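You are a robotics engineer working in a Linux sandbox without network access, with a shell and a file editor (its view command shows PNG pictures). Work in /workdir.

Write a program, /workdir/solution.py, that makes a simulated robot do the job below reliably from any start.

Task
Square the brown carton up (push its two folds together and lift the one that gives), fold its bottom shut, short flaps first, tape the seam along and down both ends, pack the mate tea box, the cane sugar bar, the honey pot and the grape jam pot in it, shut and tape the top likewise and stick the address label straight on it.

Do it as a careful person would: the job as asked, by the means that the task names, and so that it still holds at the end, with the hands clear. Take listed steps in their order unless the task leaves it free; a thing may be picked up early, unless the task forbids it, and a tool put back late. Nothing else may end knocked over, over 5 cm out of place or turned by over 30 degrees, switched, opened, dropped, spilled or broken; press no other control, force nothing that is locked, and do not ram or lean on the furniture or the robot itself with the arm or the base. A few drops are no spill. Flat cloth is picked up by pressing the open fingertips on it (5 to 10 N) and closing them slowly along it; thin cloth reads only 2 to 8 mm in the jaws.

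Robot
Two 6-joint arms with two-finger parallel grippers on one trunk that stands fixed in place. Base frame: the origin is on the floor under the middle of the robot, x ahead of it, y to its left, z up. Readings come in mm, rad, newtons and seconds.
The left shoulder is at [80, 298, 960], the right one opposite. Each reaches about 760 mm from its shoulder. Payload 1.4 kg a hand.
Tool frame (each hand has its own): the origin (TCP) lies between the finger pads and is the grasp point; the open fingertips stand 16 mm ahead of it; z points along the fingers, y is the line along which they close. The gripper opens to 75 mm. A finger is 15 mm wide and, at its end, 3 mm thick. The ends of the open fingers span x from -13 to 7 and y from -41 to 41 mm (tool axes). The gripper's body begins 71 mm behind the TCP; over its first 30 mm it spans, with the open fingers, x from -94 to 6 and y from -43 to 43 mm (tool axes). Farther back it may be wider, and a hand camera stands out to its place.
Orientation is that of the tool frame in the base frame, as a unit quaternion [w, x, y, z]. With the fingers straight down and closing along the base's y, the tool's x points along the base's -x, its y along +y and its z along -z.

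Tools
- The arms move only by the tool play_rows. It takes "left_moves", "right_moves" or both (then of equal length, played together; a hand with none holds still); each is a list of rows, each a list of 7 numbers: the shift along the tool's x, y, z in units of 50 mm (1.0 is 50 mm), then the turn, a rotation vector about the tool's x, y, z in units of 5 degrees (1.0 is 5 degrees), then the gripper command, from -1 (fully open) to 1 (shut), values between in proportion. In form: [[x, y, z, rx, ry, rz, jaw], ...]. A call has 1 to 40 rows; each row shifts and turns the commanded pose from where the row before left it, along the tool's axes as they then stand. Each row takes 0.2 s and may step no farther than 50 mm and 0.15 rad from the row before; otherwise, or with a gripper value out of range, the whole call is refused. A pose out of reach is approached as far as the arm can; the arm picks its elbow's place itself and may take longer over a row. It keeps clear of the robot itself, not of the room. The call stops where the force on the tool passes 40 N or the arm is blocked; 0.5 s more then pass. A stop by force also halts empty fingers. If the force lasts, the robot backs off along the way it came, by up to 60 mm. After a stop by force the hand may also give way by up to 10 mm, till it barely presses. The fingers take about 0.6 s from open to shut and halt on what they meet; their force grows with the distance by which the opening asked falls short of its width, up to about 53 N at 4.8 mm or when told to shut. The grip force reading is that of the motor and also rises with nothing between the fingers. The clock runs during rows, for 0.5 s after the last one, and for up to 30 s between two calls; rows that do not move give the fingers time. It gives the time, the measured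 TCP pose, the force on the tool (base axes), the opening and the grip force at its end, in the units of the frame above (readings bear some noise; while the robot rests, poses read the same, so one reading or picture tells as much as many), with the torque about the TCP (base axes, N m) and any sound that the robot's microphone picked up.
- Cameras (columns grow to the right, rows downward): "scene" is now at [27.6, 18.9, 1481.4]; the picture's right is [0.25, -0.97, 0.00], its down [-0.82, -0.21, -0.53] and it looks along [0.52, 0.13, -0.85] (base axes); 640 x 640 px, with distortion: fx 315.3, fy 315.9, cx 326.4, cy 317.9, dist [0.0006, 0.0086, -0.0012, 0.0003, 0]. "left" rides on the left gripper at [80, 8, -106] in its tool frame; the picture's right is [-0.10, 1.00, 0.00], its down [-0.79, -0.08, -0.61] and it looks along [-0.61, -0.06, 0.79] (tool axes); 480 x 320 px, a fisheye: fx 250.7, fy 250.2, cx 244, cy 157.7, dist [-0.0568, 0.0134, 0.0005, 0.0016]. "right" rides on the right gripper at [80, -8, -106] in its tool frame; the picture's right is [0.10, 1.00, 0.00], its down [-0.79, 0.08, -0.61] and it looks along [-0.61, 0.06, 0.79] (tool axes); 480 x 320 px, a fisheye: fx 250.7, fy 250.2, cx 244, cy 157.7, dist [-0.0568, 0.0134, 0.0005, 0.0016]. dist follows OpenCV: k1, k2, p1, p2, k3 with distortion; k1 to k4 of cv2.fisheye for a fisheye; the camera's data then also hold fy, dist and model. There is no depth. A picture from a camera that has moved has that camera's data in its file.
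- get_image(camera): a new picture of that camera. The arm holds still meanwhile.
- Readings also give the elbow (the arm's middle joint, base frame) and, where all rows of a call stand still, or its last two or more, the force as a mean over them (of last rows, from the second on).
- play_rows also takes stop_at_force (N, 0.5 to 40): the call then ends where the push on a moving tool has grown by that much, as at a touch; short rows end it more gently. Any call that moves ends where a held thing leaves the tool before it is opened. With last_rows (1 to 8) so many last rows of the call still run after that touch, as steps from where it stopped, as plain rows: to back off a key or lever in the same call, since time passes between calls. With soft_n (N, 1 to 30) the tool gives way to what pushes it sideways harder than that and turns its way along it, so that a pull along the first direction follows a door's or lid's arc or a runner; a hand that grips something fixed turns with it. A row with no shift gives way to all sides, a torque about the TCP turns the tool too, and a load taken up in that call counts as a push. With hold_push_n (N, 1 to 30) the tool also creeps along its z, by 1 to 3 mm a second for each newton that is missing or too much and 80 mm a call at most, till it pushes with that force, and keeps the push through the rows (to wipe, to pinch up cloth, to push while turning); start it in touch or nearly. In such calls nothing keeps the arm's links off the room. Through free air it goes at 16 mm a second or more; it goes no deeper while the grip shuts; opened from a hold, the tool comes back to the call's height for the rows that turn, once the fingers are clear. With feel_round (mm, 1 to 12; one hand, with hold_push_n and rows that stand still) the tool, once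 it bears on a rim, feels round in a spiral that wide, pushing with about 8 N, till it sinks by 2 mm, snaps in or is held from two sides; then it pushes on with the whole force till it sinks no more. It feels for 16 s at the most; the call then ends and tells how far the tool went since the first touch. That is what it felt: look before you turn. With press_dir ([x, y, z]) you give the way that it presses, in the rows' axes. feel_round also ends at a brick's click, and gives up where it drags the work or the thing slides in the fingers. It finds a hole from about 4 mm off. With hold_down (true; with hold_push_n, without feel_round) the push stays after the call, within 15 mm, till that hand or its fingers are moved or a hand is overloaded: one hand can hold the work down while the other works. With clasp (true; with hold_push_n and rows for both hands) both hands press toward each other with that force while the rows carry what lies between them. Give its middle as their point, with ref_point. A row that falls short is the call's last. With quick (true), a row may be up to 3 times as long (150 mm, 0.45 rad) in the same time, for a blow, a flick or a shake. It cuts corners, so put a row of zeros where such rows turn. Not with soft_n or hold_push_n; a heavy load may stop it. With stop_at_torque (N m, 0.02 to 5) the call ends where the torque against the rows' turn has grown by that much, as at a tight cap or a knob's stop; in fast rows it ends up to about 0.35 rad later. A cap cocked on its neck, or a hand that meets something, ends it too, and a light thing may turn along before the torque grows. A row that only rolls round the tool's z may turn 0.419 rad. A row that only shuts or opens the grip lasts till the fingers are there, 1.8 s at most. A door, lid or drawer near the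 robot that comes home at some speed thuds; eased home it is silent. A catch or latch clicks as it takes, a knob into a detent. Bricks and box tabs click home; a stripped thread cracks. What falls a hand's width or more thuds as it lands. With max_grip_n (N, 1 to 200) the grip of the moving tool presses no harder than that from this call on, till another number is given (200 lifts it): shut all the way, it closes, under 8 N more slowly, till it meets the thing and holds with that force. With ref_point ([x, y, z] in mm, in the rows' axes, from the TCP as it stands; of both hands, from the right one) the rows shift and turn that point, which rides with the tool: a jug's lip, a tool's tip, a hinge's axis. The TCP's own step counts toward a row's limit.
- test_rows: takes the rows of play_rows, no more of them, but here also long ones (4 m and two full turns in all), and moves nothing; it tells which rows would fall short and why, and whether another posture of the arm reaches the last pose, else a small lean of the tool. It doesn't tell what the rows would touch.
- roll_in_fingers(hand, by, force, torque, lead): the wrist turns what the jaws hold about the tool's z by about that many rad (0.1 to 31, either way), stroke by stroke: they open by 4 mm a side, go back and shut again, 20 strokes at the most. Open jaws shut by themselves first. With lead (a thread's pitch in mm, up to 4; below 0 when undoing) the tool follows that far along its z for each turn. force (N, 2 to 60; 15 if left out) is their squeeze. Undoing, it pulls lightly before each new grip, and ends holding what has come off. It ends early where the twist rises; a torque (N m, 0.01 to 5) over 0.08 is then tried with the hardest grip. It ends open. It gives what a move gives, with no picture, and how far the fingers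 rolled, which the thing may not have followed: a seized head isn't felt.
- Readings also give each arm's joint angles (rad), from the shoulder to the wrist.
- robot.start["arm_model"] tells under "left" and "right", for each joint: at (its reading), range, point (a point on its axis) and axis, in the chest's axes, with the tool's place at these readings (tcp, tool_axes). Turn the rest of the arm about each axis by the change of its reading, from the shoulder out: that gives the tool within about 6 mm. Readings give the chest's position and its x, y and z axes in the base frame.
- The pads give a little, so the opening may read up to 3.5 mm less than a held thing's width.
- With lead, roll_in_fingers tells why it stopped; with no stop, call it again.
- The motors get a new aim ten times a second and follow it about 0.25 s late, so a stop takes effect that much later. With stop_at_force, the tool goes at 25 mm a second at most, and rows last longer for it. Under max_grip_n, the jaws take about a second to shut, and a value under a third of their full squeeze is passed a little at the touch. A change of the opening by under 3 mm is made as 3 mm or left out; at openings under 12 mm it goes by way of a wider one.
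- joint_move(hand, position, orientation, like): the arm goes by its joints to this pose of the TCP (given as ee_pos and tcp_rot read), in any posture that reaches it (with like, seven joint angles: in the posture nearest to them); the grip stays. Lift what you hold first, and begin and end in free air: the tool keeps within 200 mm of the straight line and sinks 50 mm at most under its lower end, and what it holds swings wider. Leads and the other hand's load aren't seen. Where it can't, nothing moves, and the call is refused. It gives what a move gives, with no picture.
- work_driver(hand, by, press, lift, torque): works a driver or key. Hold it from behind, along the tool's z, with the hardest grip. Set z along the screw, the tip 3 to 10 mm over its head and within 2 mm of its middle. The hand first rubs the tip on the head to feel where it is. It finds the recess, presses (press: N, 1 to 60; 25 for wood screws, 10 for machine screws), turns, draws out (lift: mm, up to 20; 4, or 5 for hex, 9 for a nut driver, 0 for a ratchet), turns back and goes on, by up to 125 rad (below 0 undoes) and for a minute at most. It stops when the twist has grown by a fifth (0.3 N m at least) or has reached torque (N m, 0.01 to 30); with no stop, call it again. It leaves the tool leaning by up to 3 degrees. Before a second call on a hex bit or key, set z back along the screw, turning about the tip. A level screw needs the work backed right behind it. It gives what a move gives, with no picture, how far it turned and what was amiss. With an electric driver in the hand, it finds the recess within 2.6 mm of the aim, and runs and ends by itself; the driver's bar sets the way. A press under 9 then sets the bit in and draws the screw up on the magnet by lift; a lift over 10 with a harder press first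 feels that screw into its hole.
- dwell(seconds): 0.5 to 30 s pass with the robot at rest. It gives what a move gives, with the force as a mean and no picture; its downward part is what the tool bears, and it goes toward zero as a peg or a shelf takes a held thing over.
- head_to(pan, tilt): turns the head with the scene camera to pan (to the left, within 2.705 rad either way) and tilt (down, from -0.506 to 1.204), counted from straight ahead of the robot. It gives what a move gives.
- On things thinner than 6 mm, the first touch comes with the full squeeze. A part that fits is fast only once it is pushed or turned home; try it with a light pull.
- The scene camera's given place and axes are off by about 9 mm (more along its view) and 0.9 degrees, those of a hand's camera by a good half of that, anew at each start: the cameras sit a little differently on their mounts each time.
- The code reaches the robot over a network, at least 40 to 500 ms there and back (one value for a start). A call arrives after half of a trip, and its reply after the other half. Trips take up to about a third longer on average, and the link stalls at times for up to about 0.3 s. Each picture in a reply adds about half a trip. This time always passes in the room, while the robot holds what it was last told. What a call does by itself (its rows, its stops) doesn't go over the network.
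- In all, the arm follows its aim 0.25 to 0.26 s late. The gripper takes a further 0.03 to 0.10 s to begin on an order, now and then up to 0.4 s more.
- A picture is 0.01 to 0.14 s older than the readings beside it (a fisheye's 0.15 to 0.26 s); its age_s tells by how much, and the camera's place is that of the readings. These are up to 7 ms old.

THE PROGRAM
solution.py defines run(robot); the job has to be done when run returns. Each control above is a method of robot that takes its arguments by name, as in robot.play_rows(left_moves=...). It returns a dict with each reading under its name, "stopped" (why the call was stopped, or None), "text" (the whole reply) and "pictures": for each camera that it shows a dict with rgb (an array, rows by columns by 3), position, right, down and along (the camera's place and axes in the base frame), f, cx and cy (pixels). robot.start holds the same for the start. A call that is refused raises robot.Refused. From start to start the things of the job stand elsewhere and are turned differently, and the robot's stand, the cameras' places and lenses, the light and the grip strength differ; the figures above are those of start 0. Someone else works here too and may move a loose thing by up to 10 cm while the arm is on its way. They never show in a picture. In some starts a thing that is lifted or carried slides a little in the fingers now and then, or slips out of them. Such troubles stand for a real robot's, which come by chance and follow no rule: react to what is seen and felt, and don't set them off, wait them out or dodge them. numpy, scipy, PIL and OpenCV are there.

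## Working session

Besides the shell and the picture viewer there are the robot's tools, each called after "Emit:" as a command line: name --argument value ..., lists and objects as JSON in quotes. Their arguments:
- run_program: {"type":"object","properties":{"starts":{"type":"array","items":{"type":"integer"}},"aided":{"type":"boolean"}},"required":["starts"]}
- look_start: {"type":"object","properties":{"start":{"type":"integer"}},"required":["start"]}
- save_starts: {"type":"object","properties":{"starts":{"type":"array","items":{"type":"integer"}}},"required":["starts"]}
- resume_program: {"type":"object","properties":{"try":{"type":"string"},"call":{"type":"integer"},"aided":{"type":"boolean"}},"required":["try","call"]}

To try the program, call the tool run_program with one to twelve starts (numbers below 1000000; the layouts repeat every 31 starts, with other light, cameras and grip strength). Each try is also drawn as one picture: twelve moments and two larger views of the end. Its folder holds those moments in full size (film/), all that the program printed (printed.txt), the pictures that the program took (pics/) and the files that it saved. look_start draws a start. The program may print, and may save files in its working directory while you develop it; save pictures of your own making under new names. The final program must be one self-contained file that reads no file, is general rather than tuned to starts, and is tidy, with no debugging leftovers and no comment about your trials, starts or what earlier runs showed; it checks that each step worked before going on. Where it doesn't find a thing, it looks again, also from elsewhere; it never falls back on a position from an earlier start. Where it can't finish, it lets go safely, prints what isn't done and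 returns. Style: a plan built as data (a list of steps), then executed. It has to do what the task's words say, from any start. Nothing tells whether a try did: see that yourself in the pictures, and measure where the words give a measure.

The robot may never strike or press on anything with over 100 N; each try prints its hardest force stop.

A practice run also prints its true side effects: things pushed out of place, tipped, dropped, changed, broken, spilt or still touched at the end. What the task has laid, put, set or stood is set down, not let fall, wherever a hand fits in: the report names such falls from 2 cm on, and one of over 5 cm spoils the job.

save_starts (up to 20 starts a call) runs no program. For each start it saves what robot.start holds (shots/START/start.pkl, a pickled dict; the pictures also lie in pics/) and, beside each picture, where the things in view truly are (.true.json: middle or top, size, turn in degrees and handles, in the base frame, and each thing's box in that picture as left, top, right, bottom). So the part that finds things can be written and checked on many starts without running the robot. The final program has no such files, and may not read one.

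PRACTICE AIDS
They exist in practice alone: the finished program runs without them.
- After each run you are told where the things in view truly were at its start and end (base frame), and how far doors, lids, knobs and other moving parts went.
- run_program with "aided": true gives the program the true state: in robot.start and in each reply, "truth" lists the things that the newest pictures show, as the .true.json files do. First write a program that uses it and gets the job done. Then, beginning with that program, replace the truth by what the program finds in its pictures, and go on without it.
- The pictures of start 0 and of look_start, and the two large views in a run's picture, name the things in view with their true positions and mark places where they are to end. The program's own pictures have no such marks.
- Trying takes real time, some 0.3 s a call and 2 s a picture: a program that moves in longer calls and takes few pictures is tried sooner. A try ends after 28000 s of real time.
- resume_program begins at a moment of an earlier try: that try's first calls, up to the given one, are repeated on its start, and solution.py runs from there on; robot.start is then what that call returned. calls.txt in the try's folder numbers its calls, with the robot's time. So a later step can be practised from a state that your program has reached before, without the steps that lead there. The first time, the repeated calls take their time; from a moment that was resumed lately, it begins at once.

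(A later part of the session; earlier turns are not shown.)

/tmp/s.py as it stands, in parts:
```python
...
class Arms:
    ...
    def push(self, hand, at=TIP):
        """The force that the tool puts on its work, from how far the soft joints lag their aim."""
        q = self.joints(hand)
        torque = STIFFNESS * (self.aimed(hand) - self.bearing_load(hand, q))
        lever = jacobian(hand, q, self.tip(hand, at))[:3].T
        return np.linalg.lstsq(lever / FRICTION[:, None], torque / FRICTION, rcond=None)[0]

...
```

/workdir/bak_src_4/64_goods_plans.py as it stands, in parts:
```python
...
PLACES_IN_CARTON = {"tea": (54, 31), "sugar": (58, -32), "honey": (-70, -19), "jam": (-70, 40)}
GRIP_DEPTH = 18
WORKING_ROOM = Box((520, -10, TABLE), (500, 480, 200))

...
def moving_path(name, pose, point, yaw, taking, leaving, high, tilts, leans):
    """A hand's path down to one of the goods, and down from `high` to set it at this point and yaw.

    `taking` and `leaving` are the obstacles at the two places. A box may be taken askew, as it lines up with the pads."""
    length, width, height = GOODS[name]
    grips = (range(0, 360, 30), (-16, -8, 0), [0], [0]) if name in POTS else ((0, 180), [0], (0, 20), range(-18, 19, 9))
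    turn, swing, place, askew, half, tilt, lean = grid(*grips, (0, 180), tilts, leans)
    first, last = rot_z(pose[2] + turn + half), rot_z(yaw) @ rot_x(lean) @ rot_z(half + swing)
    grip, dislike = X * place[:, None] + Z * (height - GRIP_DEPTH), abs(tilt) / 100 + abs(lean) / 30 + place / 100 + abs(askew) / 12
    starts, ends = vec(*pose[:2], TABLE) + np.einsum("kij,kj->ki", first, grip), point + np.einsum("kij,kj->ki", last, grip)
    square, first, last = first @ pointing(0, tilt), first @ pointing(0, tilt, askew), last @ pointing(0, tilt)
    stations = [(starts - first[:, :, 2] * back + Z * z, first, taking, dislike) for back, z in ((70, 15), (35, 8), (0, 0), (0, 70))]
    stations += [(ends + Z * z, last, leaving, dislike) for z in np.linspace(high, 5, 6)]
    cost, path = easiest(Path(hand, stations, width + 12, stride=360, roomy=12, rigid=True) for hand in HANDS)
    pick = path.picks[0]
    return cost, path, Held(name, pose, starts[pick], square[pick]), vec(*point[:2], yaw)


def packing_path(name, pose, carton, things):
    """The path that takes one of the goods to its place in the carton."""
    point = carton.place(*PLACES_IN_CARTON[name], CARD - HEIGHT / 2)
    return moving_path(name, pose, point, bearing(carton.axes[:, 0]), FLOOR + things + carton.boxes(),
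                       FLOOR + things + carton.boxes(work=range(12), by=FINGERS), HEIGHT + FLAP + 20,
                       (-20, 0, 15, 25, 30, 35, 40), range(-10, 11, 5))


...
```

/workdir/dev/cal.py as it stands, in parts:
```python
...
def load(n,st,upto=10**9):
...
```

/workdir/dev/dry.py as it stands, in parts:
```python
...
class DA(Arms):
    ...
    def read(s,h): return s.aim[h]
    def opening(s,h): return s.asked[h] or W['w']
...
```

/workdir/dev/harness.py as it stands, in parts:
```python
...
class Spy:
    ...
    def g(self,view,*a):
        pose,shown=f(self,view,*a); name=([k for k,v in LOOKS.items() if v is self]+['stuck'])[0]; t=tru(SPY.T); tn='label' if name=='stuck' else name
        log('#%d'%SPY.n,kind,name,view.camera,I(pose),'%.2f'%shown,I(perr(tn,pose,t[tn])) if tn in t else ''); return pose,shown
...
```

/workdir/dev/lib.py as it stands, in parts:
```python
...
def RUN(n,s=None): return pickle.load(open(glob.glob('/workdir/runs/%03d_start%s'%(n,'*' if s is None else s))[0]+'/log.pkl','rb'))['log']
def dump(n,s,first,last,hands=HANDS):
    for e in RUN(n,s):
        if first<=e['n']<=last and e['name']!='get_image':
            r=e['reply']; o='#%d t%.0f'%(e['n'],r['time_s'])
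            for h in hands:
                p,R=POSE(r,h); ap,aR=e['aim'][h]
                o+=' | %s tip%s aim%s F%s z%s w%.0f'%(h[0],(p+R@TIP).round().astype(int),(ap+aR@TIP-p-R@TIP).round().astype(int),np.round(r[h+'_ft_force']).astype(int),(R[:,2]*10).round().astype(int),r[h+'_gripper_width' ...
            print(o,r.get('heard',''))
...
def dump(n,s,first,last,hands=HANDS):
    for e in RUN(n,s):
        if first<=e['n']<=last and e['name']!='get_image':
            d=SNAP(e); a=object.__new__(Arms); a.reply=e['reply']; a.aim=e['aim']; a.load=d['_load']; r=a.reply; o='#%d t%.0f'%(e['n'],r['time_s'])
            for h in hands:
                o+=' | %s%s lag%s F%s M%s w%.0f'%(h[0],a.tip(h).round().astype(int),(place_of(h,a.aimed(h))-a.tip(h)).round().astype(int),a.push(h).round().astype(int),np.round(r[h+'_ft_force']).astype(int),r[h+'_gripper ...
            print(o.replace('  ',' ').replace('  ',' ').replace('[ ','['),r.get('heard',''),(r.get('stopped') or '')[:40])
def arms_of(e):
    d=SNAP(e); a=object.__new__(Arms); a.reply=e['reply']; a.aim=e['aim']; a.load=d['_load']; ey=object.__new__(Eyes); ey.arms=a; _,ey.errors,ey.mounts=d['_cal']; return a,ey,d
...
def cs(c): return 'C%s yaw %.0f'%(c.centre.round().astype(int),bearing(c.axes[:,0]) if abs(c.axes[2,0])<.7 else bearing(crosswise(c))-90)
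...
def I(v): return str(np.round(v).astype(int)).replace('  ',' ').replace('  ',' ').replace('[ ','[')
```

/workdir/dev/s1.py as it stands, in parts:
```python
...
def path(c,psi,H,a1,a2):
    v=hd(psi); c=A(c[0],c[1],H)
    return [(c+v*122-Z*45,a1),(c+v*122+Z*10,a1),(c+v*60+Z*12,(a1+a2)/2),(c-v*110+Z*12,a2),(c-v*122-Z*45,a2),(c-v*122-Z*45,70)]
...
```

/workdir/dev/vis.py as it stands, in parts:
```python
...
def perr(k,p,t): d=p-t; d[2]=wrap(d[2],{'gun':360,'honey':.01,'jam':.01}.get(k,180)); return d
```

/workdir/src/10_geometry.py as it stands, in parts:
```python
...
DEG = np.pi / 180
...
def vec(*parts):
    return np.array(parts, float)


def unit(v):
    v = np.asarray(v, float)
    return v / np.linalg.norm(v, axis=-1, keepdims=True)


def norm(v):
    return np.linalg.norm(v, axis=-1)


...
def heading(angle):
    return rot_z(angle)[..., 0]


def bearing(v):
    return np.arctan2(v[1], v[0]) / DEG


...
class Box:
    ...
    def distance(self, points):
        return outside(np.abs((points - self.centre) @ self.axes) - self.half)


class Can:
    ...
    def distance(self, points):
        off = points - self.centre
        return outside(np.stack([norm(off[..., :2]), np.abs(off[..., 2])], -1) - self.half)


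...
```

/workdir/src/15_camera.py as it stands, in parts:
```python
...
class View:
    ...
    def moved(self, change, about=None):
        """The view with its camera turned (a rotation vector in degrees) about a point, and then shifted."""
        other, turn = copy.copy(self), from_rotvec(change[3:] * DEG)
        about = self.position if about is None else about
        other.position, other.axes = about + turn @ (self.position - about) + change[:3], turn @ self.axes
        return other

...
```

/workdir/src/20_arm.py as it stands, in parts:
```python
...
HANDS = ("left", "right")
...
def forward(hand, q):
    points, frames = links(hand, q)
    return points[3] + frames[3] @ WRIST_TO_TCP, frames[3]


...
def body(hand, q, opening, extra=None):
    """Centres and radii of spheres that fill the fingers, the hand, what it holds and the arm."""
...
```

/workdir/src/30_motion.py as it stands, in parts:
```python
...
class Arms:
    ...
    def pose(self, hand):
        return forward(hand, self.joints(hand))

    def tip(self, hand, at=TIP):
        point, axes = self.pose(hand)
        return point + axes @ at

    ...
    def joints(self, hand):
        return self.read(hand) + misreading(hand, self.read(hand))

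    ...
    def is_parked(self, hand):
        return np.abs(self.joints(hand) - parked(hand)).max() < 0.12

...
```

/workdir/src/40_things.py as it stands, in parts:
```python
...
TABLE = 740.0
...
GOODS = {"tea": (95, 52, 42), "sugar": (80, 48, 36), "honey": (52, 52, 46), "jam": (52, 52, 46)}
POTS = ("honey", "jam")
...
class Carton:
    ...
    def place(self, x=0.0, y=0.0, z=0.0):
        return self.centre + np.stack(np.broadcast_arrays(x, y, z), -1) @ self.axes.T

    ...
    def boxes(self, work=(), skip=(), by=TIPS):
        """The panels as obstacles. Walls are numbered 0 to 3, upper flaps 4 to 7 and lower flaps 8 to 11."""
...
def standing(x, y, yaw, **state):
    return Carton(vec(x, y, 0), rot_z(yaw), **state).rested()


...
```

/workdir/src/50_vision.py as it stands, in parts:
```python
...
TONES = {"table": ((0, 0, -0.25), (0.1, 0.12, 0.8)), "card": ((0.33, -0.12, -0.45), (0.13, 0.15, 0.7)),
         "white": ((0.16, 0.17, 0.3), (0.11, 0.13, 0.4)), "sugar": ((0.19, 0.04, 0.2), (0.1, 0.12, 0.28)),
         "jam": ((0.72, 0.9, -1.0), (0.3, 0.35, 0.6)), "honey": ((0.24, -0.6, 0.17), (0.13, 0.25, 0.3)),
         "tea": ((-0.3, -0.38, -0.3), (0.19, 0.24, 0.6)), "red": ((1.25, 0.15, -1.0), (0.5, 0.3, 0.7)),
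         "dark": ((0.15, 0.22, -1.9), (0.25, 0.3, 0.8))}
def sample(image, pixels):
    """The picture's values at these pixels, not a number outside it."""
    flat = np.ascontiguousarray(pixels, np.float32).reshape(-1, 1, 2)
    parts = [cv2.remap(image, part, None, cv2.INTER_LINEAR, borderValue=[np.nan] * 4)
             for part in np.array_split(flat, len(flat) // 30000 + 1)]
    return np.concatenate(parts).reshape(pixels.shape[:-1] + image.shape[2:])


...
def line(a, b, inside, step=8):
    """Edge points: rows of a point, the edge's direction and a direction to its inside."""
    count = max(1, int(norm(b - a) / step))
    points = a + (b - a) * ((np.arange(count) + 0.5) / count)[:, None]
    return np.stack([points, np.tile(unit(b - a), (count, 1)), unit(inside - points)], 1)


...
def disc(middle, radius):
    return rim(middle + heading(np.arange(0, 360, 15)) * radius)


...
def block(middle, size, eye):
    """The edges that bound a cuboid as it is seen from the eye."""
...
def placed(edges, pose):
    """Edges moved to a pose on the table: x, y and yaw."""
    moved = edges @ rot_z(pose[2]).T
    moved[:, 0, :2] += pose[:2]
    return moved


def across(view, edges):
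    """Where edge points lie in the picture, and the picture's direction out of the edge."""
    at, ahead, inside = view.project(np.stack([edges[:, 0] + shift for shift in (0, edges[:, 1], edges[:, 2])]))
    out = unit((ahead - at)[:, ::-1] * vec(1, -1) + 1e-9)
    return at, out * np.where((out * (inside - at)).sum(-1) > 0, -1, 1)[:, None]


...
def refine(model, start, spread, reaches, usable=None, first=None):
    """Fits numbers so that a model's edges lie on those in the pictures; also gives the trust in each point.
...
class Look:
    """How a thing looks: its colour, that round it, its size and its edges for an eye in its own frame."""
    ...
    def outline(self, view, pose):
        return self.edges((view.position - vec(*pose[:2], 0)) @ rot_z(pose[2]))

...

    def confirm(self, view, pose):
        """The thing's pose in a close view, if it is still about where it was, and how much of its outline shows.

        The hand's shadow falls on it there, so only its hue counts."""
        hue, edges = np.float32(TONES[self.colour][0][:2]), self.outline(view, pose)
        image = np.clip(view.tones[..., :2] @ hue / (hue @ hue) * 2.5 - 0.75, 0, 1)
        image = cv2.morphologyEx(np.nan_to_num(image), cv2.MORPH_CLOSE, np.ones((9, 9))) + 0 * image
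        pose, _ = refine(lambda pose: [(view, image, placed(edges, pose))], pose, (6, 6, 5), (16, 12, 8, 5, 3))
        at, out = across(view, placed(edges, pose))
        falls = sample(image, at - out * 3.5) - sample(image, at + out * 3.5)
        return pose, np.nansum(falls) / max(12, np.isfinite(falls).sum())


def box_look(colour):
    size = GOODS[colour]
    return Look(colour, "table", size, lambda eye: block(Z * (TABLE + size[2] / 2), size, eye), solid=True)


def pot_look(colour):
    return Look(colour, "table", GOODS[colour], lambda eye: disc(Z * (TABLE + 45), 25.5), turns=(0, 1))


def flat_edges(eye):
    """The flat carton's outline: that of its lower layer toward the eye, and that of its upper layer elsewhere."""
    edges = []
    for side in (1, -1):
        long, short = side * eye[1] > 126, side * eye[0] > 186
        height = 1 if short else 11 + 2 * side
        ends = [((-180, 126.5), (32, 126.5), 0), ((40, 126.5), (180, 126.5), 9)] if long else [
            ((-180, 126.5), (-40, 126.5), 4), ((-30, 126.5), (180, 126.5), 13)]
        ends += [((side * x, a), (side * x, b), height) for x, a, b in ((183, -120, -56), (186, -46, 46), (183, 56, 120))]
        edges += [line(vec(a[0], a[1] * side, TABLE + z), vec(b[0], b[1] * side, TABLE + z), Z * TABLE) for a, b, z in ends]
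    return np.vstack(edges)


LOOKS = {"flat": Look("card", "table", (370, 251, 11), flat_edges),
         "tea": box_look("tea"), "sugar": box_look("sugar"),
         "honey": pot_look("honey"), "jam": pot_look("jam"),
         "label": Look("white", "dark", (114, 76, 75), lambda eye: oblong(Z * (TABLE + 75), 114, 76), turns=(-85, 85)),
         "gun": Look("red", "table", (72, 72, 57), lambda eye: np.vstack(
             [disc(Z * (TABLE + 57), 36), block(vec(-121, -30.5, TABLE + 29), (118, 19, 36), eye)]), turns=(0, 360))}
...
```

```bash
cd /workdir; python3 - <<'EOF'
p='/workdir/src/50_vision.py'; s=open(p).read()
old=s[s.index('    def confirm(self, view, pose):'):s.index('def flat_edges(eye):')]
new='''    def confirm(self, view, pose):
        """The thing's pose in a close view, if it is still about where it was, and how much of its outline shows.

        The hand's shadow falls on it there, so only its hue counts, and its size tells how far off it is."""
        def model(numbers):
            return [(view.moved(np.r_[0, 0, numbers[3], 0, 0, 0]), image, placed(edges, numbers))]

        hue, edges = np.float32(TONES[self.colour][0][:2]), self.outline(view, pose)
        if self.colour in POTS:
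            edges = lid_outline(view.position - vec(*pose[:2], 0))
        image = np.clip(view.tones[..., :2] @ hue / (hue @ hue) * 2.5 - 0.75, 0, 1)
        image = cv2.morphologyEx(np.nan_to_num(image), cv2.MORPH_CLOSE, np.ones((9, 9))) + 0 * image
        numbers, _ = refine(model, np.r_[pose, 0], (6, 6, 5, 3), (16, 12, 8, 5, 3))
        (seen, _, edges), = model(numbers)
        at, out = across(seen, edges)
        falls = sample(image, at - out * 3.5) - sample(image, at + out * 3.5)
        return numbers[:3], np.nansum(falls) / max(12, np.isfinite(falls).sum())


def lid_outline(eye):
    """The far part of a pot's rim and the sides of its lid, as they are seen from the eye."""
    middle, side = Z * (TABLE + 46), np.arccos(min(1, 26 / norm(eye[:2]))) / DEG
    arc = middle + heading(bearing(eye) + np.linspace(side, 360 - side, 17)) * 26
    return np.vstack([line(a, b, middle) for a, b in zip(arc, arc[1:])] + [line(a, a - Z * 10, middle, 3) for a in arc[[0, -1]]])


def box_look(colour):
    size = GOODS[colour]
    return Look(colour, "table", size, lambda eye: block(Z * (TABLE + size[2] / 2), size, eye), solid=True)


def pot_look(colour):
    return Look(colour, "table", GOODS[colour], lambda eye: disc(Z * (TABLE + 45), 25.5), turns=(0, 1))


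'''
s=s.replace(old,new); open(p,'w').write(s)
EOF
cat > /tmp/pott.py <<'EOF'
import sys; sys.path.insert(0,'/workdir/dev')
from vis import *
import lib
S=pickle.load(open('/tmp/potset.pkl','rb')); E={}
_r=lib.refine; last=[0]
def rf(*a,**k):
    r=_r(*a,**k); last[0]=r[0]; return r
lib.refine=rf
for tag,name,vv,p,t,hp in S:
    v=object.__new__(View); v.__dict__.update(vv)
    if name in POTS: p=vec(*p[:2],0)
    q,sh=LOOKS[name].confirm(v,p); d=perr(name,q,t); E.setdefault(name,[]).append(d)
    ray=unit(vec(*t[:2],TABLE+45)-v.position)
    print(tag,name,'prior',I(perr(name,p,t)),'->',I(d),'dz %.1f'%last[0][3],'%.2f'%sh,'elev %.0f'%(np.arcsin(-ray[2])/DEG))
for k,v in E.items(): print(k,np.sqrt((np.clip(v,-10,10)**2).mean(0)))
EOF
OMP_NUM_THREADS=1 python3 /tmp/pott.py
```

```text
103_0#48 honey prior [-1 -2 0] -> [-3 0 0] dz -1.0 1.00 elev 65
103_0#50 honey prior [-1 0 0] -> [-2 0 0] dz -0.0 1.00 elev 60
103_0#70 jam prior [-4 1 0] -> [-2 -1 0] dz 3.5 1.00 elev 45
103_0#72 jam prior [-4 -1 0] -> [-1 -2 0] dz 4.2 1.00 elev 38
103_0#285 tea prior [-6 3 1] -> [-1 2 0] dz 0.8 0.94 elev 30
103_0#287 tea prior [0 1 0] -> [-1 2 1] dz 0.4 0.92 elev 22
103_0#314 sugar prior [-5 5 1] -> [-2 1 0] dz -0.8 1.00 elev 26
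103_0#316 sugar prior [-1 1 0] -> [-2 -1 0] dz -0.1 1.00 elev 19
103_0#347 honey prior [1 -2 0] -> [0 0 0] dz 1.9 1.00 elev 31
103_0#349 honey prior [-1 1 0] -> [0 -2 0] dz 2.9 0.72 elev 23
103_0#368 honey prior [0 -1 0] -> [-2 1 0] dz 1.3 1.00 elev 30
103_0#370 honey prior [-2 1 0] -> [-1 -1 0] dz 2.8 0.99 elev 23
103_0#399 jam prior [-1 1 0] -> [-1 -1 0] dz 5.3 1.00 elev 26
103_0#401 jam prior [-9 4 0] -> [-8 1 0] dz 3.8 0.81 elev 17
103_0#417 jam prior [-1 0 0] -> [-1 -1 0] dz 5.4 1.00 elev 26
103_0#419 jam prior [-10 3 0] -> [-9 0 0] dz 3.6 0.79 elev 17
103_0#435 jam prior [-1 1 0] -> [-2 0 0] dz 3.9 1.00 elev 25
103_0#437 jam prior [-5 5 0] -> [-5 -1 0] dz 5.4 0.97 elev 16
103_0#452 jam prior [-1 1 0] -> [-2 0 0] dz 4.1 1.00 elev 26
103_0#454 jam prior [-5 6 0] -> [-9 7 0] dz 2.5 0.77 elev 18
103_0#469 jam prior [-1 2 0] -> [-3 2 0] dz 3.1 0.99 elev 24
103_0#471 jam prior [-5 6 0] -> [-8 6 0] dz 2.6 0.78 elev 17
103_10#47 jam prior [-6 0 0] -> [-2 0 0] dz 1.0 1.00 elev 65
103_10#49 jam prior [-1 0 0] -> [-1 0 0] dz 1.3 1.00 elev 62
103_10#301 tea prior [-2 2 1] -> [2 -2 -1] dz 2.3 0.96 elev 34
103_10#303 tea prior [-54 24 -1] -> [-26 11 -2] dz 2.5 0.98 elev 20
103_10#333 tea prior [-2 2 0] -> [1 -1 -1] dz 1.9 0.93 elev 34
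103_10#335 tea prior [0 -1 -1] -> [3 -1 -1] dz 1.3 0.96 elev 28
103_10#363 sugar prior [-1 2 1] -> [2 -2 0] dz 1.8 1.00 elev 27
103_10#365 sugar prior [1 -1 0] -> [3 -2 0] dz 3.1 0.95 elev 20
103_10#400 honey prior [-5 -1 0] -> [-2 1 0] dz -1.3 1.00 elev 32
103_10#402 honey prior [2 -2 0] -> [0 0 0] dz -0.1 1.00 elev 27
103_10#427 jam prior [-5 -1 0] -> [-1 -1 0] dz 0.5 0.99 elev 27
103_10#429 jam prior [-2 -2 0] -> [-2 -2 0] dz 0.2 0.97 elev 21
103_13#48 honey prior [0 0 0] -> [-2 0 0] dz -2.8 1.00 elev 67
103_13#50 honey prior [1 -1 0] -> [-2 -1 0] dz -2.2 1.00 elev 63
103_13#69 jam prior [-1 1 0] -> [-2 -3 0] dz 1.3 1.00 elev 67
103_13#71 jam prior [-1 -3 0] -> [-1 -2 0] dz 1.6 1.00 elev 62
103_13#457 tea prior [-2 -1 -1] -> [-2 2 0] dz 2.6 0.97 elev 30
103_13#459 tea prior [-1 1 0] -> [0 0 0] dz 2.8 0.97 elev 23
103_13#488 sugar prior [-1 1 0] -> [-1 -1 0] dz 2.2 0.99 elev 28
103_13#490 sugar prior [-2 0 0] -> [0 -2 0] dz 3.1 1.00 elev 21
103_13#520 honey prior [0 0 0] -> [-1 0 0] dz -0.8 1.00 elev 38
103_13#522 honey prior [-1 -3 0] -> [-1 -2 0] dz -0.7 0.85 elev 33
103_13#548 jam prior [0 2 0] -> [-1 -1 0] dz 0.6 1.00 elev 28
103_13#550 jam prior [-2 -2 0] -> [-1 -2 0] dz 0.6 1.00 elev 22
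103_17#48 tea prior [-3 1 1] -> [-1 -3 0] dz 0.2 0.99 elev 64
103_17#50 tea prior [-1 -3 0] -> [0 -2 0] dz 1.1 0.99 elev 60
103_17#69 honey prior [-4 -1 0] -> [-2 3 0] dz -3.6 1.00 elev 64
103_17#71 honey prior [-5 3 0] -> [-3 3 0] dz -3.3 0.99 elev 59
103_17#91 jam prior [-5 0 0] -> [-1 2 0] dz 1.2 1.00 elev 45
103_17#93 jam prior [-1 2 0] -> [-2 1 0] dz 3.2 1.00 elev 39
103_22#54 tea prior [-3 2 2] -> [0 0 0] dz 0.7 0.96 elev 67
103_22#56 tea prior [-1 0 0] -> [0 0 0] dz 0.3 0.97 elev 61
103_22#82 tea prior [-3 2 1] -> [0 1 0] dz 0.0 0.97 elev 66
103_22#84 tea prior [0 1 0] -> [0 0 0] dz 0.0 0.97 elev 61
103_22#110 tea prior [-3 2 1] -> [-2 2 0] dz 1.2 0.97 elev 66
103_22#112 tea prior [-2 1 0] -> [-1 1 0] dz -0.1 0.96 elev 61
103_22#139 tea prior [-3 1 1] -> [-1 1 1] dz 0.0 0.97 elev 66
103_22#141 tea prior [-1 1 1] -> [-1 0 0] dz -0.2 0.97 elev 61
103_22#167 tea prior [-3 1 1] -> [0 0 0] dz -0.0 0.97 elev 67
103_22#169 tea prior [0 0 0] -> [-1 0 0] dz -0.2 0.98 elev 61
honey [1.8 1.4 0. ]
jam [4.1 2.3 0. ]
tea [2.6 2.6 0.5]
sugar [1.8 1.7 0.1]
```

```bash
cd /workdir; grep -n "packed\|MOVED\|pack done" runs/103_start10/out.txt runs/103_start13/out.txt runs/103_start0/out.txt | cut -c1-170; cd dev; python3 - <<'EOF'
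from lib import *
dump(103,13,551,576,['right'])
dump(103,10,430,455,['right'])
EOF
```

```text
runs/103_start10/out.txt:23:#60 MOVED grape jam pot [ 457. -420.  796.] -> [ 458. -421.  771.] 0 since 59
runs/103_start10/out.txt:99:#302 MOVED mate tea box [491. 473. 761.] -> [535. 453. 761.] 0 since 301
runs/103_start10/out.txt:100:#303 MOVED mate tea box [535. 453. 761.] -> [546. 448. 761.] 0 since 302
runs/103_start10/out.txt:102:#304 MOVED mate tea box [546. 448. 761.] -> [568. 438. 761.] 0 since 303
runs/103_start10/out.txt:104:#323 MOVED mate tea box [565. 432. 850.] -> [568. 433. 788.] 31 since 322
runs/103_start10/out.txt:105:#326 MOVED mate tea box [566. 432. 783.] -> [573. 428. 761.] 0 since 325
runs/103_start10/out.txt:118:#354 MOVED mate tea box [486. -71. 810.] -> [487. -71. 777.] 6 since 353
runs/103_start10/out.txt:120:packed tea [50  26 -25] 0 0 360
runs/103_start10/out.txt:121:== #360 pack done t=852 cpu 6
runs/103_start10/out.txt:125:#388 MOVED cane sugar bar [441. -99. 801.] -> [ 441. -101.  778.] 10 since 387
runs/103_start10/out.txt:126:#394 MOVED mate tea box [493. -69. 768.] -> [501. -65. 768.] 0 since 393
runs/103_start10/out.txt:127:#394 MOVED cane sugar bar [ 440. -105.  772.] -> [ 438. -106.  765.] 0 since 393
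runs/103_start10/out.txt:129:packed sugar [58 -35 -28] -3 0 397
runs/103_start10/out.txt:130:== #397 pack done t=910 cpu 5
runs/103_start10/out.txt:134:#418 MOVED honey pot [388.   8. 808.] -> [389.   9. 779.] 2 since 417
runs/103_start10/out.txt:136:packed honey [-66 -20 -23] 18 0 424
runs/103_start10/out.txt:137:== #424 pack done t=963 cpu 7
runs/103_start10/out.txt:141:#451 MOVED honey pot [382.   6. 770.] -> [371.   3. 770.] 0 since 450
runs/103_start10/out.txt:142:#451 MOVED grape jam pot [433.  43. 783.] -> [436.  45. 770.] 0 since 450
runs/103_start10/out.txt:144:packed jam [-73  32 -23] -3 0 454
runs/103_start10/out.txt:145:== #454 pack done t=1018 cpu 7
runs/103_start10/out.txt:148:#468 MOVED mate tea box [499. -63. 768.] -> [509. -56. 768.] 0 since 467
runs/103_start10/out.txt:149:#468 MOVED cane sugar bar [ 435. -103.  765.] -> [ 449. -101.  765.] 0 since 467
runs/103_start10/out.txt:150:#469 MOVED cane sugar bar [ 449. -101.  765.] -> [ 451. -111.  765.] 0 since 468
runs/103_start10/out.txt:151:#469 MOVED grape jam pot [434.  44. 770.] -> [436.  37. 770.] 0 since 468
runs/103_start10/out.txt:154:#486 MOVED mate tea box [507. -64. 768.] -> [519. -40. 768.] 0 since 485
runs/103_start10/out.txt:155:#486 MOVED cane sugar bar [ 446. -111.  765.] -> [ 480. -106.  765.] 0 since 485
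runs/103_start10/out.txt:156:#486 MOVED grape jam pot [436.  37. 770.] -> [416.  28. 770.] 0 since 485
runs/103_start10/out.txt:211:#619 MOVED address label [266. 399. 988.] -> [355. 440. 740.] 0 since 618
runs/103_start13/out.txt:23:#61 MOVED honey pot [ 412. -366.  793.] -> [ 413. -366.  770.] 0 since 60
runs/103_start13/out.txt:27:#83 MOVED grape jam pot [ 515. -367.  795.] -> [ 517. -367.  775.] 1 since 82
runs/103_start13/out.txt:28:#85 MOVED grape jam pot [ 515. -366.  770.] -> [ 513. -366.  763.] 1 since 84
runs/103_start13/out.txt:189:#479 MOVED mate tea box [489. -43. 813.] -> [491. -45. 781.] 5 since 478
runs/103_start13/out.txt:190:#480 MOVED mate tea box [491. -45. 781.] -> [487. -42. 775.] 5 since 479
runs/103_start13/out.txt:192:packed tea [49  27 -25] 1 0 485
runs/103_start13/out.txt:193:== #485 pack done t=1251 cpu 6
runs/103_start13/out.txt:197:#508 MOVED cane sugar bar [450. -76. 807.] -> [452. -81. 782.] 10 since 507
runs/103_start13/out.txt:198:#514 MOVED mate tea box [495. -40. 768.] -> [501. -36. 768.] 0 since 513
runs/103_start13/out.txt:199:#514 MOVED cane sugar bar [450. -83. 775.] -> [448. -85. 765.] 0 since 513
runs/103_start13/out.txt:201:packed sugar [60 -33 -28] -4 0 517
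runs/103_start13/out.txt:202:== #517 pack done t=1313 cpu 6
runs/103_start13/out.txt:206:#540 MOVED honey pot [386.  26. 812.] -> [385.  23. 778.] 1 since 539
runs/103_start13/out.txt:207:#541 MOVED honey pot [385.  23. 778.] -> [389.  21. 771.] 1 since 540
runs/103_start13/out.txt:209:packed honey [-59 -20 -23] 61 0 545
runs/103_start13/out.txt:210:== #545 pack done t=1377 cpu 9
runs/103_start13/out.txt:214:#572 MOVED grape jam pot [425.  60. 814.] -> [429.  63. 788.] 7 since 571
runs/103_start13/out.txt:215:#578 MOVED honey pot [386.  22. 770.] -> [378.  20. 770.] 0 since 577
runs/103_start13/out.txt:216:#578 MOVED grape jam pot [430.  67. 783.] -> [433.  69. 770.] 0 since 577
runs/103_start13/out.txt:218:packed jam [-71  33 -23] -74 0 581
runs/103_start13/out.txt:219:== #581 pack done t=1446 cpu 7
runs/103_start13/out.txt:228:#605 MOVED mate tea box [499. -32. 768.] -> [512. -26. 768.] 0 since 604
runs/103_start13/out.txt:229:#605 MOVED cane sugar bar [445. -80. 765.] -> [462. -79. 765.] 0 since 604
runs/103_start13/out.txt:238:#642 MOVED mate tea box [515. -31. 768.] -> [511. -10. 768.] 0 since 641
runs/103_start13/out.txt:239:#642 MOVED cane sugar bar [463. -82. 765.] -> [480. -77. 765.] 0 since 641
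runs/103_start13/out.txt:240:#642 MOVED grape jam pot [439.  64. 770.] -> [408.  52. 770.] 0 since 641
runs/103_start13/out.txt:285:#775 MOVED grape jam pot [398.  55. 770.] -> [391.  57. 770.] 0 since 774
runs/103_start0/out.txt:23:#62 MOVED honey pot [ 452. -320.  796.] -> [ 455. -321.  773.] 0 since 61
runs/103_start0/out.txt:27:#84 MOVED grape jam pot [ 556. -323.  795.] -> [ 558. -322.  772.] 1 since 83
runs/103_start0/out.txt:84:#305 MOVED mate tea box [479. -62. 812.] -> [480. -63. 781.] 8 since 304
runs/103_start0/out.txt:86:packed tea [51  25 -25] -1 0 311
runs/103_start0/out.txt:87:== #311 pack done t=773 cpu 5
runs/103_start0/out.txt:91:#335 MOVED cane sugar bar [425. -83. 807.] -> [424. -83. 776.] 9 since 334
runs/103_start0/out.txt:92:#341 MOVED mate tea box [483. -63. 768.] -> [491. -61. 768.] 0 since 340
runs/103_start0/out.txt:93:#341 MOVED cane sugar bar [425. -86. 773.] -> [422. -87. 765.] 0 since 340
runs/103_start0/out.txt:95:packed sugar [59 -34 -28] -1 0 344
runs/103_start0/out.txt:96:== #344 pack done t=834 cpu 6
runs/103_start0/out.txt:100:#358 MOVED honey pot [ 453. -321.  831.] -> [ 477. -268.  763.] 0 since 357
runs/103_start0/out.txt:113:#387 MOVED honey pot [396.  43. 802.] -> [400.  46. 773.] 5 since 386
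runs/103_start0/out.txt:115:packed honey [-74 -16 -23] -28 0 396
runs/103_start0/out.txt:116:== #396 pack done t=932 cpu 7
runs/103_start0/out.txt:120:#407 MOVED grape jam pot [ 556. -323.  763.] -> [ 565. -331.  763.] 0 since 406
runs/103_start0/out.txt:132:#425 MOVED grape jam pot [ 567. -332.  763.] -> [ 577. -341.  763.] 0 since 424
runs/103_start0/out.txt:143:#442 MOVED grape jam pot [ 577. -341.  763.] -> [ 588. -345.  763.] 0 since 441
runs/103_start0/out.txt:154:#459 MOVED grape jam pot [ 588. -345.  763.] -> [ 592. -358.  763.] 0 since 458
runs/103_start0/out.txt:165:#477 MOVED grape jam pot [ 592. -358.  763.] -> [ 595. -370.  763.] 0 since 476
#551 t1393 | r[516 -347 807] lag[-3 -2 -5] F[1 -1 -2] M[0 1 0] w75  
#552 t1394 | r[516 -348 807] lag[-3 -1 -5] F[1 -1 -2] M[0 1 0] w75  
#553 t1395 | r[511 -349 801] lag[0 -1 -2] F[1 0 -1] M[1 0 0] w75  
#554 t1396 | r[511 -349 800] lag[2 0 0] F[1 0 -1] M[-4 -1 1] w75  
#555 t1397 | r[514 -349 802] lag[0 -1 1] F[1 0 -1] M[2 0 1] w75  
#556 t1399 | r[516 -372 774] lag[-3 1 -6] F[0 -1 -2] M[0 0 0] w75  
#557 t1400 | r[514 -372 768] lag[-3 1 -5] F[1 0 -2] M[1 0 0] w75  
#558 t1403 | r[514 -372 767] lag[-3 1 -4] F[1 0 -2] M[0 1 1] w51  
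#559 t1404 | r[514 -372 767] lag[-3 1 -4] F[1 0 -2] M[0 0 0] w51  
#560 t1406 | r[515 -372 837] lag[0 0 5] F[1 0 0] M[0 0 -2] w51  
#561 t1414 | r[429 62 970] lag[-4 3 5] F[0 1 0] M[-5 -2 -4] w51  
#562 t1416 | r[427 62 926] lag[-2 3 11] F[0 0 1] M[2 3 -1] w51  
#563 t1417 | r[426 63 931] lag[-3 2 10] F[0 1 1] M[5 3 0] w51  
#564 t1418 | r[426 64 894] lag[0 2 4] F[0 1 0] M[-4 -3 -2] w51  
#565 t1420 | r[426 63 859] lag[-1 3 1] F[1 1 -1] M[2 2 -1] w51  
#566 t1421 | r[425 62 853] lag[-1 4 4] F[0 1 -1] M[5 4 -1] w51  
#567 t1422 | r[423 63 851] lag[0 4 8] F[0 1 1] M[1 0 -1] w51  
#568 t1423 | r[424 62 852] lag[0 4 10] F[0 0 1] M[0 0 -2] w51  
#569 t1424 | r[422 63 854] lag[1 3 11] F[0 0 1] M[3 2 -3] w51  
#570 t1426 | r[425 63 821] lag[0 2 1] F[0 1 -1] M[1 1 0] w51  
#571 t1427 | r[425 63 818] lag[-1 2 0] F[0 1 -1] M[0 0 0] w51  
#572 t1428 | r[429 66 790] lag[-3 0 -7] F[0 2 -3] M[-2 -2 2] w51  
#573 t1429 | r[430 69 788] lag[-8 -5 -14] F[0 2 -4] M[0 0 3] w51  
#574 t1431 | r[429 70 787] lag[-12 -12 -20] F[0 1 -5] M[1 0 4] w51  
#575 t1432 | r[429 69 786] lag[-17 -17 -25] F[0 1 -6] M[2 1 5] w51  
#576 t1433 | r[429 69 785] lag[-21 -23 -30] F[-1 0 -7] M[3 2 7] w51  
#430 t976 | r[456 -399 802] lag[0 -3 1] F[0 -1 0] M[1 1 1] w75  
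#431 t977 | r[456 -399 802] lag[0 -3 1] F[0 -1 0] M[1 0 0] w75  
#432 t978 | r[455 -402 801] lag[1 -3 3] F[0 -1 0] M[3 0 0] w75  
#433 t980 | r[455 -423 768] lag[0 -1 0] F[0 -1 0] M[-1 0 0] w75  
#434 t982 | r[455 -423 766] lag[1 -2 2] F[0 0 0] M[1 0 0] w51  
#435 t984 | r[455 -423 766] lag[1 -2 2] F[0 0 0] M[1 0 1] w51  
#436 t985 | r[455 -423 832] lag[3 -3 10] F[0 0 1] M[1 0 -2] w51  
#437 t993 | r[430 37 974] lag[-2 4 1] F[0 1 -2] M[-5 -2 -2] w51  
#438 t994 | r[428 38 932] lag[1 3 4] F[1 1 -1] M[0 1 -1] w51  
#439 t996 | r[428 39 899] lag[1 3 -1] F[1 1 -2] M[1 0 0] w51  
#440 t997 | r[427 39 893] lag[1 2 1] F[1 1 -2] M[-1 0 0] w51  
#441 t998 | r[427 40 860] lag[2 2 1] F[0 0 -1] M[0 1 0] w51  
#442 t999 | r[427 38 855] lag[2 2 2] F[1 1 -2] M[0 0 -1] w51  
#443 t1000 | r[428 40 822] lag[2 2 0] F[0 1 -2] M[1 0 0] w51  
#444 t1001 | r[426 39 816] lag[3 2 2] F[0 0 -1] M[1 1 -1] w51  
#445 t1002 | r[431 44 792] lag[-1 -2 -8] F[1 1 -3] M[0 -1 1] w51  
#446 t1004 | r[432 46 788] lag[-6 -9 -15] F[0 1 -4] M[-5 -3 3] w51  
#447 t1005 | r[434 44 787] lag[-11 -13 -21] F[0 1 -6] M[-4 -2 5] w51  
#448 t1006 | r[432 45 786] lag[-15 -19 -27] F[0 0 -7] M[-1 0 4] w51  
#449 t1007 | r[432 44 785] lag[-20 -24 -31] F[0 0 -7] M[0 0 5] w51  
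#450 t1008 | r[432 46 785] lag[-5 -7 -13] F[0 1 -3] M[0 0 2] w51  
#451 t1010 | r[431 44 784] lag[-3 -5 -12] F[0 1 -3] M[-2 -1 2] w64  
#452 t1014 | r[429 40 969] lag[-1 -1 0] F[0 0 -1] M[-1 -1 -1] w64  
#453 t1019 | r[265 -440 1029] lag[-5 0 1] F[0 0 1] M[2 0 0] w64  
#455 t1029 | r[467 -143 937] lag[-1 -1 1] F[0 0 0] M[-3 -2 -2] w44  
```

```bash
cd /workdir/dev; cat > /tmp/pk.py <<'EOF'
import sys; sys.path.insert(0,'/workdir/dev')
from lib import *
for s,ns in ((13,(482,512,541,574)),(10,(355,391,420,447)),(0,(306,338,388))):
    L={e['n']:e for e in RUN(103,s)}
    for n in ns:
        e=L[n]; a,ey,d=arms_of(e); c=d['carton']; h=[h for h in HANDS if not a.is_parked(h)][0]; p,A=a.pose(h)
        cen,r=body(h,a.joints(h),a.opening(h)); gaps=[(b.distance(cen)-r) for b in c.boxes()]; k=np.argmin([g.min() for g in gaps])
        print(s,n,h,cs(c),'tip',I((a.tip(h)-c.centre)@c.axes),'z',I(A[:,2]@c.axes*57),'y',I(A[:,1]@c.axes*57),'gap %.0f panel %d ball %d'%(gaps[k].min(),k,gaps[k].argmin()),I(c.upper),'F',I(a.push(h)@c.axes))
EOF
python3 /tmp/pk.py
```

```text
13 482 left C[435 -17 793] yaw -56 tip [74 28 -22] z [36 4 -44] y [0 57 5] gap -7 panel 2 ball 20 [-3 3 -2 5] F [1 0 -1]
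13 512 left C[442 -13 793] yaw -57 tip [84 -31 -17] z [38 -8 -42] y [1 56 -10] gap 3 panel 3 ball 21 [-3 3 -2 5] F [1 1 -5]
13 541 right C[439 -16 793] yaw -55 tip [-67 -19 -19] z [-28 0 -49] y [0 -57 0] gap 3 panel 7 ball 16 [-3 3 -2 5] F [-1 1 -2]
13 574 right C[435 -16 793] yaw -54 tip [-73 46 -6] z [-36 15 -42] y [-15 -55 -7] gap -8 panel 6 ball 17 [-3 1 -2 4] F [-1 1 -5]
10 355 left C[435 -39 792] yaw -63 tip [73 31 -18] z [33 4 -47] y [0 57 5] gap -3 panel 2 ball 20 [-3 3 -3 0] F [1 0 -2]
10 391 left C[440 -37 792] yaw -62 tip [82 -31 -19] z [37 -8 -42] y [1 56 -10] gap 4 panel 3 ball 21 [-3 3 -3 5] F [3 1 -5]
10 420 right C[436 -39 792] yaw -61 tip [-70 -19 -15] z [-33 0 -46] y [0 -57 0] gap 3 panel 7 ball 16 [-3 3 -3 4] F [-1 1 -2]
10 447 right C[431 -41 792] yaw -60 tip [-71 45 -6] z [-36 15 -42] y [-15 -55 -6] gap -7 panel 6 ball 17 [-3 4 -3 2] F [0 1 -6]
0 306 left C[438 -20 792] yaw -75 tip [74 28 -16] z [37 4 -43] y [0 57 5] gap -0 panel 2 ball 20 [-1 1 -4 6] F [0 0 -1]
0 338 left C[440 -20 792] yaw -75 tip [80 -29 -19] z [37 -8 -43] y [0 56 -10] gap 5 panel 3 ball 21 [0 0 -4 6] F [2 1 -4]
0 388 right C[434 -21 792] yaw -74 tip [-73 -16 -4] z [-34 1 -46] y [0 -57 -1] gap 4 panel 7 ball 16 [-1 2 -4 6] F [-1 1 -4]
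```

```bash
cd /workdir; python3 - <<'EOF'
p='/workdir/src/64_goods_plans.py'; s=open(p).read()
s=s.replace('''    grip, dislike = X * place[:, None] + Z * (height - GRIP_DEPTH), abs(tilt) / 100 + abs(lean) / 30 + place / 100 + abs(askew) / 12
''','''    dislike = abs(tilt) / 100 + abs(lean) / 30 + place / 100 + abs(askew) / 12
    grip = X * (place + PAD_MIDDLE * np.sin(tilt * DEG) * (name in POTS))[:, None] + Z * (height - GRIP_DEPTH)
''')
s=s.replace("GRIP_DEPTH = 18\n","GRIP_DEPTH, PAD_MIDDLE = 18, 11\n")
open(p,'w').write(s)
EOF
cat > /tmp/pk2.py <<'EOF'
import sys; sys.path.insert(0,'/workdir/dev')
from lib import *
import lib
def rep(name,xy,pose):
    PLACES_IN_CARTON[name]=xy; o='%s %s'%(name,xy)
    for c in (standing(435,-16,-55,lower=[90]*4),standing(435,-40,-62,lower=[90]*4),standing(440,-20,-75,lower=[90]*4),standing(470,-15,-68,lower=[90]*4)):
        cost,path,held,_=packing_path(name,vec(*pose),c,[]); h=path.hand; q=path.q[-1]; A=forward(h,q)[1]
        cen,r=body(h,q,GOODS[name][1]); g=[(b.distance(cen)-r)[8:].min() for b in c.boxes()]
        o+=' | %s %.1f wall %.0f flap %.0f z%s'%(h[0],cost,min(g[:4]),min(g[4:8]),I(A[:,2]@c.axes*57)[:-1])
    print(o)
for xy in ((-70,-19),(-72,-24),(-72,-28)): rep('honey',xy,(412,-369,0))
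for xy in ((-70,40),(-46,28),(-46,24),(-52,30),(-60,33)): rep('jam',xy,(513,-369,0))
for xy in ((54,31),(54,28)): rep('tea',xy,(383,539,137))
for xy in ((58,-32),): rep('sugar',xy,(444,395,134))
EOF
OMP_NUM_THREADS=1 python3 /tmp/pk2.py
```

```text
honey (-70, -19) | r 1.6 wall -1 flap 1 z[-32 5 -47 | r 1.2 wall 3 flap 3 z[-33 0 -47 | r 0.4 wall 3 flap 3 z[-33 0 -47 | r 1.7 wall -1 flap 1 z[-32 5 -47
honey (-72, -24) | r 28.0 wall -5 flap -5 z[-28 4 -49 | r 1.3 wall -2 flap -2 z[-33 0 -47 | r 1.2 wall -2 flap -2 z[-33 0 -47 | r 1.8 wall -2 flap -2 z[-37 0 -44
honey (-72, -28) | r 30.2 wall -9 flap -8 z[-28 4 -49 | r 1.5 wall -2 flap -2 z[-32 0 -47 | r 1.2 wall 2 flap 2 z[-33 -4 -47 | r 3.0 wall -6 flap -6 z[-37 0 -44
jam (-70, 40) | r 0.9 wall 2 flap 2 z[-32 13 -45 | r 0.9 wall 2 flap 2 z[-32 13 -45 | r 0.9 wall 2 flap 2 z[-32 13 -45 | r 0.7 wall 7 flap 4 z[-35 18 -41
jam (-46, 28) | r 1.5 wall 16 flap 6 z[-19 15 -52 | r 1.4 wall 8 flap 2 z[-23 11 -51 | r 1.4 wall 8 flap 2 z[-23 11 -51 | r 1.9 wall 7 flap 6 z[-23 16 -50
jam (-46, 24) | r 0.8 wall 12 flap 8 z[-19 15 -52 | r 1.4 wall 9 flap 6 z[-23 11 -51 | r 1.4 wall 9 flap 6 z[-23 11 -51 | r 2.8 wall 18 flap 2 z[-19 12 -52
jam (-52, 30) | r 1.9 wall 16 flap 4 z[-19 15 -52 | r 2.0 wall 6 flap 0 z[-23 11 -51 | r 1.3 wall 6 flap 2 z[-27 12 -48 | r 1.5 wall 6 flap 6 z[-27 16 -47
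jam (-60, 33) | r 0.9 wall 4 flap 0 z[-31 13 -46 | r 1.0 wall 1 flap -2 z[-28 8 -49 | r 0.9 wall 4 flap 0 z[-31 13 -46 | r 0.8 wall 10 flap 10 z[-31 17 -44
tea (54, 31) | l 1.0 wall -2 flap -1 z[33 4 -47 | l 1.2 wall -2 flap -1 z[37 4 -43 | l 1.2 wall -2 flap -1 z[37 4 -43 | l 2.0 wall -2 flap -1 z[37 4 -43
tea (54, 28) | l 0.9 wall 1 flap 2 z[33 4 -47 | l 1.2 wall 1 flap 2 z[37 4 -43 | l 2.1 wall 1 flap 2 z[33 4 -47 | l 1.8 wall 1 flap 2 z[37 4 -43
sugar (58, -32) | l 1.4 wall -1 flap 0 z[33 -4 -47 | l 1.6 wall -2 flap 0 z[37 -4 -43 | l 1.4 wall -1 flap 0 z[33 -4 -47 | l 1.6 wall -2 flap 0 z[37 -4 -43
```

```bash
cd /workdir; cat > /tmp/pk3.py <<'EOF'
exec(open('/tmp/pk2.py').read().split('for xy in')[0])
for xy in ((-72,24),(-70,28),(-68,32)): rep('honey',xy,(412,-369,0))
for xy in ((-27,-19),(-30,-22),(-26,-25)): rep('jam',xy,(513,-369,0))
EOF
OMP_NUM_THREADS=1 python3 /tmp/pk3.py
```

```text
honey (-72, 24) | r 1.2 wall 6 flap 2 z[-35 10 -44 | r 1.1 wall 6 flap 2 z[-35 10 -44 | r 1.1 wall 6 flap 2 z[-35 10 -44 | r 0.6 wall 14 flap 11 z[-35 14 -43
honey (-70, 28) | r 0.6 wall 10 flap 7 z[-35 14 -43 | r 0.8 wall 6 flap 4 z[-32 9 -46 | r 0.8 wall 6 flap 4 z[-32 9 -46 | r 0.8 wall 10 flap 7 z[-35 14 -43
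honey (-68, 32) | r 0.6 wall 6 flap 3 z[-35 14 -43 | r 0.6 wall 2 flap 0 z[-32 9 -46 | r 0.8 wall 2 flap 0 z[-32 9 -46 | r 1.1 wall 6 flap 3 z[-35 14 -43
jam (-27, -19) | r 3.7 wall -5 flap -3 z[-19 5 -53 | r 3.5 wall 2 flap 1 z[-14 4 -55 | r 3.7 wall -5 flap -3 z[-19 5 -53 | r 3.7 wall -5 flap -3 z[-19 5 -53
jam (-30, -22) | r 31.0 wall -8 flap -9 z[-15 5 -55 | r 33.0 wall -0 flap -10 z[-19 0 -54 | r 27.7 wall 0 flap -3 z[-19 0 -54 | r 36.8 wall -4 flap -10 z[-23 7 -52
jam (-26, -25) | r 33.3 wall -11 flap -11 z[0 5 -57 | r 30.7 wall -3 flap -7 z[-19 0 -54 | r 26.5 wall -3 flap -3 z[-19 0 -54 | r 34.3 wall -12 flap -12 z[-15 7 -55
```

```bash
cd /workdir; cat > /tmp/pk3.py <<'EOF'
exec(open('/tmp/pk2.py').read().split('for xy in')[0])
for xy in ((-73,-17),(-73,-19)): rep('honey',xy,(412,-369,0))
for xy in ((-37,34),(-40,36),(-44,36)): rep('jam',xy,(513,-369,0))
EOF
OMP_NUM_THREADS=1 python3 /tmp/pk3.py
```

```text
honey (-73, -17) | r 1.4 wall 1 flap 2 z[-32 5 -47 | r 1.3 wall 1 flap 2 z[-32 5 -47 | r 0.5 wall 5 flap 5 z[-33 0 -47 | r 1.3 wall 1 flap 2 z[-36 5 -44
honey (-73, -19) | r 1.6 wall -1 flap 1 z[-32 5 -47 | r 1.1 wall 3 flap 3 z[-33 0 -47 | r 0.5 wall 3 flap 3 z[-33 0 -47 | r 1.7 wall -1 flap 1 z[-32 5 -47
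jam (-37, 34) | r 3.4 wall 12 flap 1 z[-19 15 -52 | r 1.5 wall 7 flap 5 z[-15 10 -54 | r 5.0 wall 8 flap 1 z[-19 12 -52 | r 3.1 wall 12 flap 5 z[-19 15 -52
jam (-40, 36) | r 26.1 wall 10 flap -0 z[-19 15 -52 | r 2.0 wall 5 flap 3 z[-15 10 -54 | r 28.4 wall 0 flap -4 z[-19 9 -53 | r 3.6 wall 10 flap 4 z[-19 15 -52
jam (-44, 36) | r 2.3 wall 5 flap 4 z[-23 16 -50 | r 3.3 wall 10 flap 1 z[-19 15 -52 | r 2.3 wall 5 flap 4 z[-23 16 -50 | r 3.7 wall 10 flap 4 z[-19 15 -52
```

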